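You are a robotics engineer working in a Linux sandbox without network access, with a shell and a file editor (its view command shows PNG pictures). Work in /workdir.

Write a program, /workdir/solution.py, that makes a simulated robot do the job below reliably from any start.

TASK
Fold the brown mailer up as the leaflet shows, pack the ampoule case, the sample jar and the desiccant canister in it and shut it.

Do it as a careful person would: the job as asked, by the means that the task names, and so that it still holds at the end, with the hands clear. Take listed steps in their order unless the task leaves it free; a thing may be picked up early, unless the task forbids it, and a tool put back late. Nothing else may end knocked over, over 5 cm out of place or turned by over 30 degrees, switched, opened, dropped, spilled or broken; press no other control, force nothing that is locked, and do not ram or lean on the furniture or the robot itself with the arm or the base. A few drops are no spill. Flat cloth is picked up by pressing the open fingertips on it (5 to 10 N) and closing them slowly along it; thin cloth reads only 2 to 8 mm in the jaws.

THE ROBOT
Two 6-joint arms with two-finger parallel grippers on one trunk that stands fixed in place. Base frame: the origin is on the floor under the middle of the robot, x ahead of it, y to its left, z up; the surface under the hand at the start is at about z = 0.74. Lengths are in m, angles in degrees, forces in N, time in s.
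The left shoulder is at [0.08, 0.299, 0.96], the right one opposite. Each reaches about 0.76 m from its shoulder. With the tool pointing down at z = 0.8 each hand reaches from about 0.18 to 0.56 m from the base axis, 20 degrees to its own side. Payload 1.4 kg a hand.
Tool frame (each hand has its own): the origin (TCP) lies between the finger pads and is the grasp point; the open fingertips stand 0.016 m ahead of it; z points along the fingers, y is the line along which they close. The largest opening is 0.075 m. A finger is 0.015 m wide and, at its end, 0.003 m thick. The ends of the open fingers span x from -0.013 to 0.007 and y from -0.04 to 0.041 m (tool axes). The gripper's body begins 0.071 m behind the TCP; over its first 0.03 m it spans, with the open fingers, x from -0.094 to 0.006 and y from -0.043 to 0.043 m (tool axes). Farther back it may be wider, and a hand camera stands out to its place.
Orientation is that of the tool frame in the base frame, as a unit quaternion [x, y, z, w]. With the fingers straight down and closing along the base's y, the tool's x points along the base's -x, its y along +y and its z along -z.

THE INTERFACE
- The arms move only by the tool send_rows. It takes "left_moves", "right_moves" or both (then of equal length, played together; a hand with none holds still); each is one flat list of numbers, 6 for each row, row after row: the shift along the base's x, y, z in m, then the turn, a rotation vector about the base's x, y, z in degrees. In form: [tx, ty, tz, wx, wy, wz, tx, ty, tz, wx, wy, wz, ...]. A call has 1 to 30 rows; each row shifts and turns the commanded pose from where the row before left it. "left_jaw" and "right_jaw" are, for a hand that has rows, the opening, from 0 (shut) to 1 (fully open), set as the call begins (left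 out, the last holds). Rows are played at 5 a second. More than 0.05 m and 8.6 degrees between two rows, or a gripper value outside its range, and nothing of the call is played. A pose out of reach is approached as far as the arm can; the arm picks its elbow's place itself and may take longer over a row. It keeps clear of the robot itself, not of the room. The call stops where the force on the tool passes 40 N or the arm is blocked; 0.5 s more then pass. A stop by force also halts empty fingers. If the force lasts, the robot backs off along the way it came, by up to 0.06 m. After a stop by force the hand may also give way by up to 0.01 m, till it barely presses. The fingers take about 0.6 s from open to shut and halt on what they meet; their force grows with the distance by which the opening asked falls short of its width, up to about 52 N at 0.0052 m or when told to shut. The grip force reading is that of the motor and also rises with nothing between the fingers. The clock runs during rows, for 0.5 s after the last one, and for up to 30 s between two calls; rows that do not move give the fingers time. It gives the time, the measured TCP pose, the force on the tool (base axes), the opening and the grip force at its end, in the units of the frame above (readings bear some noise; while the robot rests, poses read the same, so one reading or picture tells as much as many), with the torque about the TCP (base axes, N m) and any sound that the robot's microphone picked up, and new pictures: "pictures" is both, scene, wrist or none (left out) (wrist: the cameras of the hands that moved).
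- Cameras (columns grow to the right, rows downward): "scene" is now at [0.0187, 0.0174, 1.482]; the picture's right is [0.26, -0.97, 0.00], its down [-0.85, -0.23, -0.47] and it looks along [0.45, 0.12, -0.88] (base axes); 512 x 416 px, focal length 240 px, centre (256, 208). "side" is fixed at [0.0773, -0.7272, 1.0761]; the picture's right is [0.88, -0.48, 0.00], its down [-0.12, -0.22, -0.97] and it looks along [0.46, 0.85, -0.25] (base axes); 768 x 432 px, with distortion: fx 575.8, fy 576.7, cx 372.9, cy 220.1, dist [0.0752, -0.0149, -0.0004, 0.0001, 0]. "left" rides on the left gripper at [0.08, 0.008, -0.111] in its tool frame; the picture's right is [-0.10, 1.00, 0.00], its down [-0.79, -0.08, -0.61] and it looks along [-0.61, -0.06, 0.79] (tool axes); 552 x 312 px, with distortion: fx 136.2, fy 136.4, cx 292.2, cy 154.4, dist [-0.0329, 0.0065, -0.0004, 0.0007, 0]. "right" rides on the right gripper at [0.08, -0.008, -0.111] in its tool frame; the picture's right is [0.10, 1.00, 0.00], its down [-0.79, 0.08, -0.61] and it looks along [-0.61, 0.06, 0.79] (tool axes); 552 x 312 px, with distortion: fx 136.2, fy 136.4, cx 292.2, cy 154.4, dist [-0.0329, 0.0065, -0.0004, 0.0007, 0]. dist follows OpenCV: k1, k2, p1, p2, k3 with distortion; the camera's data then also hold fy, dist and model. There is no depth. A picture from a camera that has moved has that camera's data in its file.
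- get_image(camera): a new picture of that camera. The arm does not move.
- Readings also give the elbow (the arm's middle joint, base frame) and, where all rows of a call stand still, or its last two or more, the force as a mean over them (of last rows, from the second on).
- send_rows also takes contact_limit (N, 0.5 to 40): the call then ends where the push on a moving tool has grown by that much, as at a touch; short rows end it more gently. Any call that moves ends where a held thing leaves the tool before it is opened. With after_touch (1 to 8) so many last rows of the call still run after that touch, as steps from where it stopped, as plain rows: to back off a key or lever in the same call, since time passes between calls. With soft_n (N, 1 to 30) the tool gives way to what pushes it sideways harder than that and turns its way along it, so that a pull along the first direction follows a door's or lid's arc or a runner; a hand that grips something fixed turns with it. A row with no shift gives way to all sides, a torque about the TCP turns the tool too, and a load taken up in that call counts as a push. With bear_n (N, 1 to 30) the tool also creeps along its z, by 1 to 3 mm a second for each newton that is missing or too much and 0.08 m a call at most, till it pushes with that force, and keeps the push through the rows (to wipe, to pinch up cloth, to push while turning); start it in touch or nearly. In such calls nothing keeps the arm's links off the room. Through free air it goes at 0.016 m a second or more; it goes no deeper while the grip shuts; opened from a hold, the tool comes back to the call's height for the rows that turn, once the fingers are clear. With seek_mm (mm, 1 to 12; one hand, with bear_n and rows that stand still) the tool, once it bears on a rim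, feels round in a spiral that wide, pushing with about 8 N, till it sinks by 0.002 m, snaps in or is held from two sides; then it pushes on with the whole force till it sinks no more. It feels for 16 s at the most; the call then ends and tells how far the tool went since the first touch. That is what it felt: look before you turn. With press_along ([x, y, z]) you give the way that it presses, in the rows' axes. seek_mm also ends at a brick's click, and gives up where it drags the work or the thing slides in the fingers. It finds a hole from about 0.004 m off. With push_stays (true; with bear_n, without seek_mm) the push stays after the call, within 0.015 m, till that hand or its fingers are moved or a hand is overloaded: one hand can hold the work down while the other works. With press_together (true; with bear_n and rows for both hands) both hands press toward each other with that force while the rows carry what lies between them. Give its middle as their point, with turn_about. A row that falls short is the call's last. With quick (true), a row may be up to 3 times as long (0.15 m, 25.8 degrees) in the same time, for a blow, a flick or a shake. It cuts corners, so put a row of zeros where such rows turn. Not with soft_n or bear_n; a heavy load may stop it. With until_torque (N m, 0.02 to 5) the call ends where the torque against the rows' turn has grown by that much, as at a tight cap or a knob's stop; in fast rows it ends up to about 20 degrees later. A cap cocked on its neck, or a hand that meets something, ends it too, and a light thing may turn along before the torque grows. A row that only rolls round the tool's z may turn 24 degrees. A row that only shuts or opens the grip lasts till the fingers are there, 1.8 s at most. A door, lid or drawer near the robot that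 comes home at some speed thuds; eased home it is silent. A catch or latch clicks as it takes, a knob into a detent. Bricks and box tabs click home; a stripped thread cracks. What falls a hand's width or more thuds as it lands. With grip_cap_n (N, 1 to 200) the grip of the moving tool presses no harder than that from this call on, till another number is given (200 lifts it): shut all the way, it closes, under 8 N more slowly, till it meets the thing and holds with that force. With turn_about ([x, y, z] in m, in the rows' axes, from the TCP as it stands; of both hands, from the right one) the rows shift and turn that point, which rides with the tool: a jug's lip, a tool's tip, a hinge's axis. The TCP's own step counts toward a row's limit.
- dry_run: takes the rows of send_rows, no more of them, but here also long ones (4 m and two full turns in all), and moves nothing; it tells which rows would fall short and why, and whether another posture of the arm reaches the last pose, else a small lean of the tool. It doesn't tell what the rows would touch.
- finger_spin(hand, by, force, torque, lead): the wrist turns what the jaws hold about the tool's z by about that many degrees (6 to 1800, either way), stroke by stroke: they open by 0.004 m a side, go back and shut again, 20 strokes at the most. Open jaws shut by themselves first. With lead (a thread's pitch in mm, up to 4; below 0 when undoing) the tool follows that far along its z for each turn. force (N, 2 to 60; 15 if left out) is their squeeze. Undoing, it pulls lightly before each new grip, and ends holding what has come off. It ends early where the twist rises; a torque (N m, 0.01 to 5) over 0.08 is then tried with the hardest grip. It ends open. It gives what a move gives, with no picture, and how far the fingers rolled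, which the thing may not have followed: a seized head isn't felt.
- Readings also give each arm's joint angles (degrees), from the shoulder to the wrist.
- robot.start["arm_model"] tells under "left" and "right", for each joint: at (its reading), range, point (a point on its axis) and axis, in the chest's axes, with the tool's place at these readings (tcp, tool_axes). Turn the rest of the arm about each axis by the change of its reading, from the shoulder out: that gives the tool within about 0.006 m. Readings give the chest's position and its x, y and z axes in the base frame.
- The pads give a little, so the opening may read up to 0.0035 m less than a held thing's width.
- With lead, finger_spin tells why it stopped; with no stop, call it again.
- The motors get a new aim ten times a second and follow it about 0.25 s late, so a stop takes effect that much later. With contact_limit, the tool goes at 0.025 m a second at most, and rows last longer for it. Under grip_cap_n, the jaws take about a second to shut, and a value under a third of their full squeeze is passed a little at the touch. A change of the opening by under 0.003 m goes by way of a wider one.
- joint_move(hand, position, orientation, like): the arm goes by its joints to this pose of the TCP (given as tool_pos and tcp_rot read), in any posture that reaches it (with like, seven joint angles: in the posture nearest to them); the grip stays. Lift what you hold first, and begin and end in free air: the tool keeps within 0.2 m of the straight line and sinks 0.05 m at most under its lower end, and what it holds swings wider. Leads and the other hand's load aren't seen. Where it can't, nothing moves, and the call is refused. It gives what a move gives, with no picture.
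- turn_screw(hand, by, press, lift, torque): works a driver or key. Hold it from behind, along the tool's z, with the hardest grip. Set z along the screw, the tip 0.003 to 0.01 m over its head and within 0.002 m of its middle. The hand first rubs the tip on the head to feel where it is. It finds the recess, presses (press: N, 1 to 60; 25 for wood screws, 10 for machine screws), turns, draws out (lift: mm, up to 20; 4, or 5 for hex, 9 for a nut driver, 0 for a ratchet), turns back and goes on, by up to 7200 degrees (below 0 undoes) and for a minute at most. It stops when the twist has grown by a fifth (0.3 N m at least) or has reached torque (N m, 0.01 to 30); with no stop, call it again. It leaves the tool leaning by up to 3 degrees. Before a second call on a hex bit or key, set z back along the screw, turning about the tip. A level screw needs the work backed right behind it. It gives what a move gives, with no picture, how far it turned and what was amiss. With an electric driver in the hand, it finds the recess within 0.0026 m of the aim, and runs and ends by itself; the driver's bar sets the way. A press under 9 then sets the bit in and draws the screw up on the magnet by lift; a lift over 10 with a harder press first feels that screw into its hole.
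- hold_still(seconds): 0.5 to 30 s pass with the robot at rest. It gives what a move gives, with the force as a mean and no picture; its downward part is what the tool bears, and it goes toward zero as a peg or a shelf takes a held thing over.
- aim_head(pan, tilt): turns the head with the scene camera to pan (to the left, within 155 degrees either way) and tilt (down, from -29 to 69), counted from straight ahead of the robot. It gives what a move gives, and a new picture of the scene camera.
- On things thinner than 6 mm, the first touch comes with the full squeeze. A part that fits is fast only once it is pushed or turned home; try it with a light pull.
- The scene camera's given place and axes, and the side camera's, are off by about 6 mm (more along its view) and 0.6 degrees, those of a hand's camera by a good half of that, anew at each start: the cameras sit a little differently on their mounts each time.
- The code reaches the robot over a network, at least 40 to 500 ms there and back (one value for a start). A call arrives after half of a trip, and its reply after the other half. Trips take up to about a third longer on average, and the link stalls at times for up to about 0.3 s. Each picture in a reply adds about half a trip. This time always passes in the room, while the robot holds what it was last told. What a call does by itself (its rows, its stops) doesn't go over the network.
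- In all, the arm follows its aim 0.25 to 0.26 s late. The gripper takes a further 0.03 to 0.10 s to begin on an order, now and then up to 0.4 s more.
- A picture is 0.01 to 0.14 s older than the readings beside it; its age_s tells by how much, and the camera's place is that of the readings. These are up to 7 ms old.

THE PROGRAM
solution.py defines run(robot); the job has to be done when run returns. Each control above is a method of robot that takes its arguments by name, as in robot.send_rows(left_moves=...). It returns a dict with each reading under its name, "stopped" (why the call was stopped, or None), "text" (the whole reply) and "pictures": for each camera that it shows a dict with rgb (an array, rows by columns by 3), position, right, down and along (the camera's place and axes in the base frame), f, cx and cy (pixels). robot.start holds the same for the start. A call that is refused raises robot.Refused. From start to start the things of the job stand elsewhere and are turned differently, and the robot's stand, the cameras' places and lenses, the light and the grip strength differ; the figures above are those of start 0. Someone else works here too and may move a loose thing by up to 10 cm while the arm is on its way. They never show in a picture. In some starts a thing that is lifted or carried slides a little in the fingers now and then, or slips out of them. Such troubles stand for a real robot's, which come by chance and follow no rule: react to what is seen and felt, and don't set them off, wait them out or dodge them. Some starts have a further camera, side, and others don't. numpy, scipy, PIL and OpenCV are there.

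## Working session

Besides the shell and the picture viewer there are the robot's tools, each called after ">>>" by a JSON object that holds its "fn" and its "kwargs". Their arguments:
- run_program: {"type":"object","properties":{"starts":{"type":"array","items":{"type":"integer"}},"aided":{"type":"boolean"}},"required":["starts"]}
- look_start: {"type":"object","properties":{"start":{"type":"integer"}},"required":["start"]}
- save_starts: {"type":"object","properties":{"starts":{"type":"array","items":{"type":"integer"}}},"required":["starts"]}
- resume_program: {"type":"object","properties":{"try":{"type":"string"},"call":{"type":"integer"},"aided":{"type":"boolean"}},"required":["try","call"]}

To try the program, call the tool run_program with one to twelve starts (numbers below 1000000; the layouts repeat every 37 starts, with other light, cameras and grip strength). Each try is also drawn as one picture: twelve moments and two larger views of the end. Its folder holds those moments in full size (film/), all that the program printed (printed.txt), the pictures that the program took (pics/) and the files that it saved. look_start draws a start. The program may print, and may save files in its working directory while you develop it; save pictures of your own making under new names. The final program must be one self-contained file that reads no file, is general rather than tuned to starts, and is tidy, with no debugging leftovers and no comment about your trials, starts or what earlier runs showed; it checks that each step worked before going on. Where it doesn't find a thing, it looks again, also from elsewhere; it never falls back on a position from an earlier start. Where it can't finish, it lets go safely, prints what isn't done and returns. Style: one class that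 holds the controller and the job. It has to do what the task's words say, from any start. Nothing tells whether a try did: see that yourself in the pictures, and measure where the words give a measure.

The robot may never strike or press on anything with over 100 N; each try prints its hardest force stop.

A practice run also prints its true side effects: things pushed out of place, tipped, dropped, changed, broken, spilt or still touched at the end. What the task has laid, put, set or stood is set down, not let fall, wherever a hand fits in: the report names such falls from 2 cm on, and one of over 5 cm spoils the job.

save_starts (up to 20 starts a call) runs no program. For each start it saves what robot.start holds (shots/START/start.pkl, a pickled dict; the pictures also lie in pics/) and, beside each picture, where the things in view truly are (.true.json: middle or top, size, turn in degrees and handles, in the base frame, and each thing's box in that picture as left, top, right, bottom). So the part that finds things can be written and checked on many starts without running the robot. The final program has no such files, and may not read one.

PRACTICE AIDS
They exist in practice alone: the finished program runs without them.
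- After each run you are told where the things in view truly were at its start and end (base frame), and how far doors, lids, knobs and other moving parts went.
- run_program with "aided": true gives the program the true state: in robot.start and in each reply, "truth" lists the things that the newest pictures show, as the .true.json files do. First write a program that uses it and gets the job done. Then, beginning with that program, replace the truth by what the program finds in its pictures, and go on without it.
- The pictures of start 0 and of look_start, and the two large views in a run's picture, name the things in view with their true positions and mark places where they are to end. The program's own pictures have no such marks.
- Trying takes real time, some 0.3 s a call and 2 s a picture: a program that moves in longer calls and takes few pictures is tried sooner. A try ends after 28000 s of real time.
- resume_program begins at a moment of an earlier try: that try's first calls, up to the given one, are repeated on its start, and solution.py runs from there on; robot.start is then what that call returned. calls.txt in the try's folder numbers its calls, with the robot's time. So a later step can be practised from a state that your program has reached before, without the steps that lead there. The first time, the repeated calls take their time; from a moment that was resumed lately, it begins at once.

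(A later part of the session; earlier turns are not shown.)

```bash
cd /workdir; ls; wc -l p?.py
```

```text
__pycache__
box.py
cal.pkl
cnt.py
col.py
core.py
dev.py
e1.py
e10.py
e2.py
e3.py
e4.py
e5.py
e6.py
e7.py
e8.py
e9.py
ears.py
ed.py
exp.py
expA.py
fit0.py
geo.py
id1.py
id2.py
id3.py
job.py
kin.py
lab.py
lg.sh
mk.sh
mock.py
mont.py
mont2.py
old
out.txt
p0.py
p1.py
p2.py
p3.py
p4.py
p5.py
p6.py
pics
plot.py
runs
s1.pkl
s2.pkl
s3.pkl
s4.pkl
shots
solution.py
st
start0
steps.py
t1.py
t10.py
t11.py
t12.py
t13.py
t14.py
t15.py
t16.py
t17.py
t18.py
t19.py
t2.py
t20.py
t21.py
t22.py
t23.py
t24.py
t25.py
t26.py
t27.py
t28.py
t29.py
t3.py
t30.py
t31.py
t32.py
t33.py
t34.py
t35.py
t36.py
t4.py
t5.py
t6.py
t7.py
t8.py
t9.py
tr.py
unused.py
v
   311 p0.py
   288 p1.py
   108 p2.py
    83 p3.py
   271 p4.py
   290 p5.py
   582 p6.py
  1933 total
```

```bash
cd /workdir; cat p6.py
```

```text
    # ------------------------------------------------------------ the front and back walls
    # For these the mailer lies across: the right hand works from the lid's side, the left from the front wall's.

    def lift_end(self):
        """Lift the lid's end by friction on its edge, so far that it stays up and a finger fits under it."""
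        hinge, radius, upright = hinge_at((LINE, 115.2, 0), (0, 1, 0)), 155.8, leaning(0)

        def edge(out, up, inward=0, down=0):
            return apply(hinge, (radius + out, up, 0)), upright, (0, -inward, -down)

        for _ in range(5):
            self.go('right', [edge(7, 14), edge(6, 4), edge(6, 0, 0, 1.5), edge(2, 0, 0, 1.5), edge(-1, 0, 2, 2),
                              edge(-1, 0, 9, 2)], 10, jaw=0, braced=True)
            self.go('right', [edge(-1, 1, 9)] + [around(hinge, a, radius - 1, upright, 0, min(a / 14, 1.2), 9)
                                                 for a in (6, 15, 28, 40, 50)], braced=True)
            x, y, _ = self.where('right', hinge)
            angle, reached = atand(y, x), np.hypot(x, y)
            if abs(reached - radius) < 12:
                down = ((1, reached, 4.5), (0.7, radius - 1, 4.5), (0.4, radius - 1, 3), (0.3, radius + 2, 0))
                self.go('right', [around(hinge, angle * t, r, upright, grip=grip) for t, r, grip in down]
                        + [edge(12, 25)], braced=True)
                return
            self.go('right', [around(hinge, angle, radius + 13, upright), edge(12, 30)], braced=True)
        raise RuntimeError('the fingers slip off the end of the lid')

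    def under_lid(self, holding_spot, holding_lean, force):
        """Hold the mailer down at a spot, and bring a finger under the lid's end."""
        flat = apply(self.frame('tuck'), (0, 268, 0))[2] < 16
        self.fly({'left': self.at(*on_line(holding_spot, 75, holding_lean))[0],
                  'right': self.at(*on_line(285, 50, 0 if flat else 55))[0]}, 90, jaw=0)
        self.press('left', (LINE, holding_spot, CARD), leaning(holding_lean), force)
        if flat:
            self.lift_end()
        self.go('right', [on_line(v, z, 55) for v, z in ((283, 15), (272, 7), (250, 8))], 15)

    def crease_front(self):
        """Break the front crease by swinging all else up about it."""
        self.under_lid(-72, -25, 20)
        hinge = hinge_at((LINE, -54, 1.5), (0, 1, 0))
        up = ((6, 301), (15, 294), (25, 284), (35, 277), (45, 273), (55, 270), (66, 268), (75, 268))
        down = ((55, 272), (40, 280), (26, 292), (16, 305), (10, 340))
        self.go('right', [around(hinge, a, r, leaning(55), 4, 0.7) for a, r in up])
        self.go('right', [around(hinge, a, r, leaning(55), 4) for a, r in down], 45)
        self.release(['left'])
        self.expect({'front': 16, 'lid': 14})
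        self.creased.add('front')

    def overfold(self, hand, wall, angle, v, matrix):
        """Fold a wall in until its ears give way, so that it springs back no farther than upright."""
        self.bend(hand, wall, angle, 130, (LINE, v), matrix)
        spot = (LINE, v + 2 * np.sign(v))
        self.go(hand, [self.behind(wall, 140, spot, matrix, 10)], 15, braced=True)
        for force in (22, 24, 26, 28) if wall == 'front' else (26, 27, 28, 29):
            self.go(hand, [self.behind(wall, 147, spot, matrix, force)], 15, braced=True)
            self.wait(8)
            if self.felt(hand, wall, 147) > 158:
                break
        self.wait(5)
        spot = (LINE, 100 * np.sign(v))
        self.go(hand, [self.behind(wall, a, spot, matrix, max(a - 85, 0) / 12) for a in (130, 110, 90, 72)],
                braced=True)
        self.expect({wall: 92, f'left {wall} ear': -44, f'right {wall} ear': -44})

    def fold_front(self):
        if self.crease('front') < 9 and 'front' not in self.creased:
            return self.crease_front()
        self.creased.discard('front')
        self.fly({'right': self.at(*on_line(50, 70, 45))[0], 'left': self.at(*on_line(-130, 40, -52))[0]}, 90, jaw=0)
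        self.press('right', (LINE, 16, CARD), leaning(45), 18)
        self.go('left', [on_line(-122, 14, -52), on_line(-112, 6, -52),
                         around(hinge_at((LINE, -54, 1.5), (0, -1, 0)), 18, 46, leaning(-52), 4)], 15)
        self.overfold('left', 'front', 15, -103, leaning(-52))
        self.go('left', [on_line(-85, 80, -52)])
        self.release(['right'])

    def fold_back(self):
        """Crease the lid, so that a finger gets under it; lift the back wall by it, then fold that from behind."""
        if self.crease('back') < 28:
            self.under_lid(-22, -3, 15)
            lid, back = (hinge_at((LINE, v, 1.5), (0, 1, 0)) for v in (112, 54))
            self.go('right', [around(lid, a, 140, leaning(55), 4, 1) for a in (10, 25, 45, 65, 85, 100)], 40)
            self.go('right', [around(lid, a, 134, leaning(55), 4) for a in (80, 60, 42, 26)] + [on_line(200, 25, 55)])
            self.go('right', [on_line(168, 18, 55)]
                    + [around(back, a, 106, leaning(55), 0, 2) for a in (22, 35, 50, 62, 72)]
                    + [around(back, a, 106, leaning(55)) for a in (55, 38, 22)], 25, braced=True)
        else:
            self.fly({'left': self.at(*on_line(-22, 75, -3))[0], 'right': self.at(*on_line(285, 50, 55))[0]}, 90, jaw=0)
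            self.press('left', (LINE, -22, CARD), leaning(-3), 15)
            self.go('right', [on_line(200, 25, 55)])
        self.go('right', [on_line(v, z, 55) for v, z in ((145, 15), (110, 13), (100, 17))])
        self.overfold('right', 'back', 25, 106, leaning(55))
        self.go('right', [on_line(v, z, 55) for v, z in ((110, 25), (250, 30), (290, 60))])
        self.release(['left'], 80)
        self.expect({'lid': -46})

    def expect(self, creases):
        for name, angle in creases.items():
            self.assume(name, angle, 4)

    def look(self, *guesses):
        self.stand_by()
        self.inspect(*guesses)

    def raise_walls(self):
        def look_at(wall, flat, others):
            ears = [f'{hand} {wall} ear' for hand in HANDS]
            self.look({wall: (45, 105), **dict.fromkeys(ears, (-60, 5)), **others},
                      {wall: (0, 45), **dict.fromkeys(ears, (-5, 5)), **others, **flat})

        self.until('the front wall', lambda: self.crease('front') > 82, self.fold_front,
                   lambda: look_at('front', {}, {'lid': (-5, 45), 'back': (-5, 20)}), 6)
        self.until('the back wall', lambda: self.crease('back') > 82, self.fold_back,
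                   lambda: look_at('back', {'lid': (-5, 45)},
                                   {'lid': (-70, 45), 'tuck': (-15, 20), 'front': (70, 100)}))

    def carry(self):
        """Hold the mailer by its front wall and take it toward where it lies straight, as far as one grasp allows."""
        box, end, options = self.box(), on_table(self.straight), []
        path = [blend(box, end, t) for t in np.linspace(0, 1, 11)]
        for hand in sorted(HANDS, key=lambda h: stretch(h, apply(box, (0, -54, 0)))):
            for u, heading, pitch in [(u, h, p) for p in (0, 25) for u in (35, -35, 62, -62) for h in (0, 180)]:
                grasp = pose(apply(self.frame('front'), (u, -90, 1.5)),
                             rot((90 - self.crease('front'), 0, 0)) @ attitude(heading, pitch))
                good = [self.reaches(hand, frame @ grasp) and self.reaches(hand, frame @ grasp @ pose((0, 0, -50)), 20)
                        for frame in path]
                own_side = SIDE[hand] * box[1, 1] < 0.5
                options.append(((good + [False]).index(False), own_side, -len(options), hand, grasp))
        count, _, _, hand, grasp = max(options)
        if count < 2:
            raise RuntimeError('the front wall is out of reach')
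        self.park([OTHER[hand]])
        self.hop(hand, *way(grasp @ pose((0, 0, -45)))[:2], 90, jaw=30)
        self.go(hand, [way(grasp)], 15)
        self.pinch([hand])
        held = inv(self.tip(hand)) @ box
        self.move({hand: [(frame @ grasp, FREE) for frame in path[1:count]]}, 20)
        self.assume_at(self.tip(hand) @ held)
        self.grip([hand], 30)
        self.release([hand], 45)

    def pinch(self, hands):
        """Shut the jaws on one thickness of card."""
        self.grip(hands, 0)
        if not all(1 < self.gap(hand) < 5 for hand in hands):
            raise RuntimeError('the fingers did not meet the card')

    def is_at(self, goal, shift, turn):
        return norm(self.x[BOX][:2] - goal[:2]) < shift and abs(wrap(self.x[BOX][2] - goal[2])) < turn

    def straighten(self, shift=12, turn=4):
        """Carry the mailer to where it lies straight, unless it is that near already."""
        self.until('turning the mailer', lambda: self.is_at(self.straight, shift, turn), self.carry, self.look, 4)

    # ------------------------------------------------------------ the ears and the sides
    # From here on the lid points away from the robot, and each hand works on its own side, where u has the sign s.

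    def hold_floor(self, hand, v=0, force=15):
        """Hold the floor down for the other hand; moving toward the front wall, the fingers stand it upright."""
        u, matrix = -42 * SIDE[hand], attitude(90, 22, -15 * SIDE[hand])
        self.hop(hand, (u, 0, 70), matrix, 100, jaw=0)
        self.go(hand, [((u, v / 6, 14), matrix), ((u, v, 13), matrix)], 20)
        self.go(hand, [((u, v, 6), matrix), ((u, v, 6), matrix, (0, 0, -force))], 10)

    def leave_floor(self, hand):
        tip = inv(self.box()) @ self.aim[hand][0]
        middle = pose((tip[0, 3], -4, 20), tip[:3, :3])
        self.go(hand, [way(tip), way(shifted(tip, (0, 0, 8))), way(middle), way(shifted(middle, (0, 0, 75)))])

    def fold_ear(self, hand, wall):
        """Push an ear right round against its wall, so that it springs back to about square."""
        s, name = -SIDE[hand], f'{hand} {wall} ear'
        angle, spot = self.crease(name), (123 * s, 79 if wall == 'back' else -79)
        if wall == 'front':
            matrix = attitude(90 + 20 * s, 25, 6 * s)
            start = self.behind(name, min(angle, 0) - 25, spot, matrix)[0]
            self.hop(hand, start + (0, -10, 60), matrix, 80, jaw=0)
            self.go(hand, [(start, matrix)], 20)
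            angle = self.bend(hand, name, min(angle, 0), 20, spot, matrix, 33)
            matrix = attitude(90 + 35 * s, 25, 30 * s)
        else:
            angle, matrix = 0, attitude(90, 25, 52 * s)
            self.hop(hand, (175 * s, 0, 60), matrix, 60, jaw=0)
            self.go(hand, [((165 * s, 112, 45), matrix)])
            self.go(hand, [((140 * s, 112, 24), matrix), ((116 * s, 112, 18), matrix),
                           ((118 * s, 85, 20), matrix, (0, -1, 0)), self.behind(name, 0, spot, matrix, 1.5)], 20)
        angle = self.bend(hand, name, angle, 165, spot, matrix, 40)
        self.wait(5)
        back = [self.behind(name, a, spot, matrix, max(a - 90, 0) / 35) for a in (130, 105, 80, 65)]
        self.go(hand, back, 15)
        self.go(hand, [(back[-1][0] + (40 * s, 0, 20), matrix)], 25)
        self.expect({name: 0.58 * angle})

    def open_ears(self, hand):
        return [wall for wall in WALLS if self.crease(f'{hand} {wall} ear') < 76]

    def fold_ears(self, hand):
        self.hold_floor(OTHER[hand], -29, 17)
        for wall in self.open_ears(hand):
            self.fold_ear(hand, wall)
        self.leave_floor(OTHER[hand])

    def ear_grasp(self, hand, wall, angle):
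        """The grasp that holds an ear square to its wall, and the wall at that angle."""
        s, t, name = -SIDE[hand], 1 if wall == 'back' else -1, f'{hand} {wall} ear'
        point = apply(self.frame(name, {wall: angle, name: 90}), (s * (118 + 2 * t), 82 * t, 1.5))
        return pose(point, rot((t * (angle - 90), 0, 0)) @ attitude(90, 28 if wall == 'back' else 15))

    def square_ear(self, hand, wall):
        """Take hold of an ear, and by it set its wall upright."""
        grasp = self.ear_grasp(hand, wall, self.crease(wall))
        self.hop(hand, grasp[:3, 3] + (0, 0, 48), grasp[:3, :3], 78, jaw=34)
        self.go(hand, [way(grasp)], 15)
        self.pinch([hand])
        self.go(hand, [way(self.ear_grasp(hand, wall, 93), (0, 0, -2))], 10, rest=3)
        self.go(hand, [way(self.ear_grasp(hand, wall, 90))], 10)
        self.expect({wall: 90, f'{hand} {wall} ear': 90})

    def leave_ear(self, hand):
        self.grip([hand], 24)
        self.release([hand], 50)

    def crease_side(self, hand):
        """Square a side's ears, then break its crease by tipping the mailer over it."""
        s = -SIDE[hand]
        self.hold_floor(OTHER[hand])
        self.square_ear(hand, 'front')
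        self.leave_ear(hand)
        self.square_ear(hand, 'back')
        self.leave_floor(OTHER[hand])
        if self.crease(hand + ' outer') < 14:
            self.park([OTHER[hand]])
            for wall_angle, tilts, rest in ((93, (14, 28, 42, 55), 8), (90, (42, 28, 14, 0), 0)):
                grasp = self.ear_grasp(hand, 'back', wall_angle)
                self.go(hand, [way(about(np.array([93.3 * s, 0, 1.5]), (0, s * a, 0)) @ grasp, (0, 0, -1.5))
                               for a in tilts], 20, rest=rest)
            self.expect({hand + ' outer': 26})
        self.leave_ear(hand)

    def straddle(self, hand, outer, rim, inner, lean, gap=None, reach=40, push=2.8, hug=0):
        """A waypoint with the upper fingertip on the inner wall, and the gap that lays the lower one on the outer."""
        s, angles = -SIDE[hand], {hand + ' outer': outer, hand + ' rim': rim, hand + ' inner': inner}
        inside, outside = self.frame(hand + ' inner', angles), self.frame(hand + ' outer', angles)
        upper, line = apply(inside, (s * (158 + reach), 0, 0)), np.array([-s * cosd(lean), 0, sind(lean)])
        gap = gap or apply(inv(outside), upper)[2] / (line @ outside[:3, 2])
        return (upper - line * gap / 2, attitude(90, 15, s * lean), push * inside[:3, 2] + hug * outside[:3, 2]), gap

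    def roll_side(self, hand):
        """Raise a side, and roll its inner wall over the ears."""
        s, angle = -SIDE[hand], self.crease(hand + ' outer')
        hinge, matrix = hinge_at((93.3 * s, 0, 1.5), (s, 0, 0)), attitude(90, 15, 35 * s)
        if self.crease(hand + ' rim') + self.crease(hand + ' inner') < 40:
            start = around(hinge, min(angle, 40) - 12, 112, matrix, 4)
            self.hop(hand, start[0] + (24 * s, 0, 25), matrix, 85, jaw=0)
            rising = ((min(angle, 40), 108), (45, 104), (65, 101), (80, 98), (88, 96))
            self.go(hand, [(start[0] + (24 * s, 0, 0), matrix), start]
                    + [around(hinge, a, r, matrix, 4, 1.3) for a, r in rising], 25, braced=True)
            for gap in (19, 38, 56):
                self.go(hand, [self.straddle(hand, 88, 4, 2, 38, gap + 6 * (gap < 50), 32, 1.5)[0]],
                        15, jaw=gap, braced=True)
            stages = ((20, 42, 36, 0), (35, 42, 39, 0), (50, 42, 42, 0), (66, 34, 43, 1), (82, 24, 44, 2))
< truncated lines 261-284 >
            self.hop(hand, *astride(18, 85)[:2], 100, jaw=36)
            self.go(hand, [astride(18, 50), astride(22, 30)], 12)
        self.go(hand, [astride(36, 14, -2, 2), astride(26, height, 0, 1)], 8, jaw=36, braced=True)
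        for _ in range(2):
            miss = 11 - self.where(hand)[2]
            if abs(miss) > 2.5:
                height += miss
                self.go(hand, [astride(26, height, 0, 1)], 8, braced=True)
        for force in (26, 36):
            self.grip([hand], 0, 7, grip_cap_n=force)
            if self.gap(hand) < 10.5:
                break
        thickness = self.gap(hand) + PAD_GIVE * self.now[hand + '_finger_force']
        for bite in (1.3, 0.7):                               # so lightly that the fingers slide down
            if self.clicks < 2:
                self.grip([hand], thickness - bite, 4, grip_cap_n=200)
                start = astride(10, min(self.where(hand)[2], 10))
                self.go(hand, [start, astride(10, 4, 3, 10), astride(10, 4, 3, 21)], 8, rest=4)
                self.go(hand, [astride(10, self.where(hand)[2], 0, 2)], 8)
        self.grip([hand], 30, grip_cap_n=200)
        self.release([hand], 70)
        self.expect({hand + ' outer': 90, hand + ' rim': 86, hand + ' inner': 94})
        self.expect({f'{hand} {wall} ear': 90 for wall in WALLS})

    def lock_side(self, hand):
        """Roll a side over, and press on its rim until both tabs are heard to click."""
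        s = -SIDE[hand]
        if not self.locked and min(map(self.crease, WALLS)) < 84:
            return self.crease_side(OTHER[hand])
        if self.crease(hand + ' outer') < 80 or hand + ' rim' in self.creased:
            self.hold_floor(OTHER[hand])
            self.squeeze_side(hand)
            self.leave_floor(OTHER[hand])
        if self.clicks < 2:
            matrix = attitude(90 + 45 * s, 12)
            self.hop(hand, (90 * s, 0, 88), matrix, 88, jaw=0)
            self.creased.add(hand + ' rim')
            self.press(hand, (90 * s, 0, 61.5), matrix, 22)
            self.release([hand])

    def look_at_side(self, hand):
        outer, rim, inner = (f'{hand} {part}' for part in ('outer', 'rim', 'inner'))
        walls = {} if self.locked or self.clicks else dict.fromkeys(WALLS, (60, 91))
        shapes = [{outer: (85, 90), rim: (84, 88), inner: (92, 96), **walls},
                  {outer: (25, 80), rim: (40, 60), inner: (20, 90), **walls},
                  {outer: (15, 60), rim: (0, 30), inner: (0, 10), **walls}]
        self.look(*shapes[:1 if self.clicks >= 2 else 3])
        if self.clicks >= 2:
            self.locked.add(hand)
            self.expect({rim: 85, inner: 95})
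        elif self.crease(outer) < 80:
            self.clicks = 0

    def close_sides(self):
        def look_at_ears(hand):
            self.look({**{f'{hand} {wall} ear': (-60, 100) for wall in WALLS},
                       **dict.fromkeys(WALLS, (55, 93)), 'lid': (-70, -20)})

        for hand in HANDS[::-1]:
            self.until(f'the {hand} ears', lambda: not self.open_ears(hand), lambda: self.fold_ears(hand),
                       lambda: look_at_ears(hand))
        for hand in HANDS[::-1]:
            self.straighten(20, 8)
            self.until(f'the {hand} side', lambda: self.crease(hand + ' outer') > 14, lambda: self.crease_side(hand),
                       lambda: self.look({hand + ' outer': (0, 40), **dict.fromkeys(WALLS, (55, 91))}))
        for hand in HANDS[::-1]:
            self.straighten(20, 8)
            self.clicks = 0
            self.until(f'locking the {hand} side', lambda: hand in self.locked, lambda: self.lock_side(hand),
                       lambda: self.look_at_side(hand), 5)

    # ------------------------------------------------------------ the lid

    def wing_grasp(self, hand, angle, out=22):
        s, name = -SIDE[hand], hand + ' wing'
        edgeways = np.array([[0, 0, -s], [-1, 0, 0], [0, s, 0]])
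        return self.frame(name, {name: angle}) @ pose((s * (82 + out), 176.2, 1.5), edgeways)

    def crease_wings(self):
        """Take both wings and turn each in beyond square, while the other hand steadies the lid."""
        inward = self.frame('lid')[:3, 2]
        found = {h: np.clip(self.crease(h + ' wing'), 0, 55) for h in HANDS}

        def beside(hand, out):
            return (self.wing_grasp(hand, found[hand], out)[:3, 3] - 3 * inward,
                    self.wing_grasp(hand, max(found[hand], 24))[:3, :3])

        self.fly({h: self.at(*beside(h, 72))[0] for h in HANDS}, 130, jaw=44)
        self.both(lambda h: [beside(h, 24)], 15)
        self.both(lambda h: [way(self.wing_grasp(h, max(found[h], 24)))], 4, jaw=0)
        for hand in HANDS:
            self.assume(hand + ' wing', found[hand], 25)
        self.pinch(HANDS)
        for right, left in (((24, 110), (24, 50)), ((110, 50), (50, 110)), ((50, 55), (110, 55))):
            turns = dict(left=left, right=right)
            self.both(lambda h: [way(self.wing_grasp(h, a)) for a in np.linspace(*turns[h], 5)[1:]],
                      rest=8 * (max(right[1], left[1]) > 90))
        self.pinch(HANDS)
        self.grip(HANDS, 30, 2)
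        self.both(lambda h: [way(self.wing_grasp(h, 55, 65))])
        self.expect({h + ' wing': 55 for h in HANDS})

    def pinch_wing(self, hand):
        """Squeeze a wing flat against the lid, so that it springs back to about square."""
        s, name, slant = -SIDE[hand], hand + ' wing', self.wing_grasp(hand, 20)[:3, :3]

        def astride(angle, gap, push=0, away=0, radius=30):
            point = apply(self.frame(name, {name: angle}), (s * (82 + radius), 176, 0)) - s * slant[:, 1] * gap / 2
            return point + (s * away, 0, 0), slant @ rot((0, -10, 0)), (-s * push, 0, 0)

        angle = min(self.crease(name), 90)
        self.hold_rim(OTHER[hand])
        self.hop(hand, *astride(angle, 48, away=45)[:2], 100, jaw=48)
        self.go(hand, [astride(angle, 48, away=8)], 12)
        self.assume(name, angle, 20)
        offset = self.follow(hand, [astride(a, 48, push) for a, push in ((angle + 12, 2), (100, 3.2), (122, 3.5))])
        for angle, gap, push in ((140, 36, 4), (155, 24, 3)):
            self.follow(hand, [astride(angle, gap, push)], offset, jaw=gap)
        self.grip([hand], 0, 15, grip_cap_n=15)
        squeezed = 4.5 < self.gap(hand) < 20
        self.go(hand, [astride(110, 75, radius=62)], 8, jaw=75, grip_cap_n=200, rest=2)
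        self.go(hand, [astride(110, 75, away=75, radius=62)], 20)
        self.release([OTHER[hand]])
        if squeezed:
            self.expect({name: 98})
            self.creased.add(name)

    def likely(self, name):
        """The range of angles that a wing may have by what has been done to it."""
        spread = 2 + 2 * np.sqrt(self.cov[INDEX[name], INDEX[name]])
        return np.clip(self.crease(name) + np.array((-spread, spread)), 0, 104)

    def fold_wings(self):
        def look():
            self.look({**{h + ' wing': self.likely(h + ' wing') for h in HANDS}, 'lid': (-70, -15)})
            self.straighten(24, 8)

        self.straighten(24, 8)
        self.until('creasing the wings', lambda: min(self.crease(h + ' wing') for h in HANDS) > 35,
                   self.crease_wings, look)
        for hand in HANDS:
            self.until(f'the {hand} wing', lambda: hand + ' wing' in self.creased and self.crease(hand + ' wing') > 82,
                       lambda: self.pinch_wing(hand), look, 4)

    def hold_rim(self, hand):
        """Hold the mailer down by the side of that hand, unless the hand does so already."""
        if not self.aim[hand][1].any():
            u, matrix = -89 * SIDE[hand], attitude(90, 10, -24 * SIDE[hand])
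            self.hop(hand, (u, -10, 90), matrix, 110, jaw=0)
            self.press(hand, (u, -10, 61.5), matrix, 27)

    def lower_lid(self):
        """Push the lid shut once, its tuck still straight, so that it stays leaning over the mailer."""
        def behind(angle, push=0):
            lean = np.interp(angle, (-10, 70), (75, 35))
            return self.behind('tuck', angle, (58, 238), attitude(90, 20, lean), push, 'lid')

        self.hold_rim('left')
        angle = self.crease('lid')
        point, matrix, _ = behind(angle - 8)
        self.hop('right', point + (45, 0, 0), matrix, 130, jaw=0)
        self.go('right', [(point, matrix)], 20)
        self.go('right', [behind(a, np.interp(a, (angle, 40, 88), (0.5, 1.5, 2))) for a in np.linspace(angle, 88, 8)],
                18, braced=True, rest=10)
        self.go('right', [behind(70, 0.5), behind(50), behind(30), (behind(30)[0] + (50, 0, 10), behind(30)[1])], 20)
        self.expect({'lid': 50})

    def fold_tuck(self):
        """Take the tuck and fold it down, raising the lid as it goes."""
        def grasp(back, lid, tuck, out=28):
            return way(self.frame('tuck', {'back': back, 'lid': lid, 'tuck': tuck})
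                       @ pose((28, 216.8 + out, 1.5), rot((0, 0, -38)) @ np.array([[1, 0, 0], [0, 0, -1], [0, 1, 0]])))

        self.hold_rim('left')
        start = self.crease('back'), self.crease('lid'), min(self.crease('tuck'), 78 - self.crease('lid'))
        folded, eased = (90, -20, 104), (90, 14, 60)
        self.hop('right', *grasp(*start, 75)[:2], 170, jaw=50 + (self.crease('tuck') - start[2]).clip(0, 25))
        self.go('right', [grasp(*start)], 15)
        self.pinch(['right'])
        self.go('right', [grasp(*angles) for angles in np.linspace(start, folded, 8)[1:]], 15, braced=True)
        self.creased.add('tuck')
        self.wait(12)
        self.go('right', [grasp(*angles) for angles in np.linspace(folded, eased, 5)[1:]], 15, braced=True)
        self.pinch(['right'])
        self.grip(['right'], 50, 2)
        self.go('right', [grasp(*eased, 75)])
        self.expect({'back': 83, 'lid': 13, 'tuck': 58})

    def tuck_in(self):
        """Push the tuck against the wings, lead its end in behind the front wall and press the lid shut."""
        def on_tuck(lid, tuck, lean, gap, torques=(0, 0), off=0):
            flap, cover = (self.frame(name, {'lid': lid, 'tuck': tuck}) for name in ('tuck', 'lid'))
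            point, roll = apply(flap, (8, 254.8, -off)), rot((lean, 0, 0))
            levers = np.cross((1, 0, 0), point - apply(cover, [(8, 112.2, 1.5), (8, 216.8, 1.5)]))
            return point + roll[:, 1] * gap / 2, roll @ attitude(180, 32), np.linalg.pinv(levers) @ torques

        def on_lid(lid, lean, gap, push):
            cover, roll = self.frame('lid', {'lid': lid}), rot((lean, 0, 0))
            return apply(cover, (8, 181.8, 0)) - roll[:, 1] * gap / 2, roll @ attitude(180, 32), push * cover[:3, 2]

        def check_grip():
            if not 27 < self.gap('right') < 54:
                raise RuntimeError('the fingers do not hold the tuck against the wings')

        self.hop('right', *on_tuck(13, 58, 42, 58, off=18)[:2], 190, jaw=58)
        self.go('right', [on_tuck(13, 58, 42, 58), on_tuck(32, 60, 42, 58, (50, 30))], 8)
        folding = ((47, 63, 40, 90), (50, 80, 33, 150), (51, 98, 24, 190), (51, 112, 14, 220))
        gain = np.array((0, 0.6, 0.6))                        # along the crease the finger sticks, and is left to
        offset = self.follow('right', [on_tuck(lid, tuck, lean, 58, (100, torque))
                                       for lid, tuck, lean, torque in folding], gain=gain)
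        self.follow('right', [on_tuck(52, 113, 13, 46, (100, 220))], offset, jaw=46)
        self.grip(['right'], 0, 7, grip_cap_n=8)
        check_grip()
        gap = self.gap('right')
        self.follow('right', [on_tuck(lid, 115, lid - 40, gap, (120, 120)) for lid in (60, 68, 75)], offset, gain)
        check_grip()
        gap += 6
        self.go('right', [on_lid(73, 28, gap, 3)], 8, jaw=gap, grip_cap_n=200, braced=True)
        self.go('right', [on_lid(76, 16, gap, 3.5), on_lid(81, 6, gap, 4)], 8, braced=True)
        self.go('right', [on_lid(87, -3, gap, 5), on_lid(87, -3, gap, 9)], 6, braced=True)
        self.leave_lid()

    def press_lid(self):
        """Press home a lid whose tuck is behind the front wall."""
        def on_lid(lid, push):
            cover = self.frame('lid', {'lid': lid})
            return apply(cover, (8, 190, -4)), attitude(180, 32), push * cover[:3, 2]

        self.hold_rim('left')
        self.hop('right', *on_lid(self.crease('lid') - 15, 0)[:2], 140, jaw=0)
        self.go('right', [on_lid(self.crease('lid'), 0), on_lid(87, 5), on_lid(87, 10)], 6, braced=True)
        self.leave_lid()

    def leave_lid(self):
        self.wait(12)
        self.release(['right'], 70)
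        self.release(['left'])
        self.expect({'back': 86, 'lid': 95, 'tuck': 82})

    def look_at_lid(self, *guesses):
        """Look at the mailer, with the left hand going on holding it if it does."""
        self.stand_by([hand for hand in HANDS if not self.aim[hand][1].any()], 190)
        self.inspect(*guesses)

    def shut_lid(self):
        def tucked():
            return self.crease('lid') > 68 and self.crease('tuck') > 70

        def step():
            if tucked():
                self.press_lid()
            elif self.crease('lid') + self.crease('tuck') < 28:
                self.lower_lid()
            else:
                self.fold_tuck()
                self.tuck_in()

        def check():
            if 'tuck' in self.creased:
                self.look_at_lid({'lid': (5, 75), 'tuck': (35, 70)}, {'lid': (70, 97), 'tuck': (80, 100)})
            else:
                self.look_at_lid({'lid': (-70, 70), 'tuck': (-10, 20)})

        self.until('shutting the lid', lambda: tucked() and self.crease('lid') + self.crease('back') > 174,
                   step, check, 8)

    # ------------------------------------------------------------ the job

    def stages(self):
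        return [('finding the things', self.survey),
                ('clearing the bench', self.clear_bench),
                ('laying out the blank', self.lay_out),
                ('raising the front and back walls', self.raise_walls),
                ('turning the mailer', self.straighten),
                ('folding in the ears and locking the sides', self.close_sides),
                ('packing the things', self.pack),
                ('folding the wings', self.fold_wings),
                ('shutting the lid', self.shut_lid)]

    def work(self):
        stages = self.stages()
        try:
            while stages:
                stages[0][1]()
                stages.pop(0)
            print('The mailer is folded, packed and shut.')
        except (RuntimeError, self.robot.Refused) as trouble:
            print(f'Gave up: {trouble}. Not done: {", ".join(name for name, _ in stages)}.')
        try:
            if stages:
                self.let_go()
            self.park(HANDS)
        except (RuntimeError, self.robot.Refused) as trouble:
            print(f'The hands could not be taken clear: {trouble}.')


def run(robot):
    Packer(robot).work()
```

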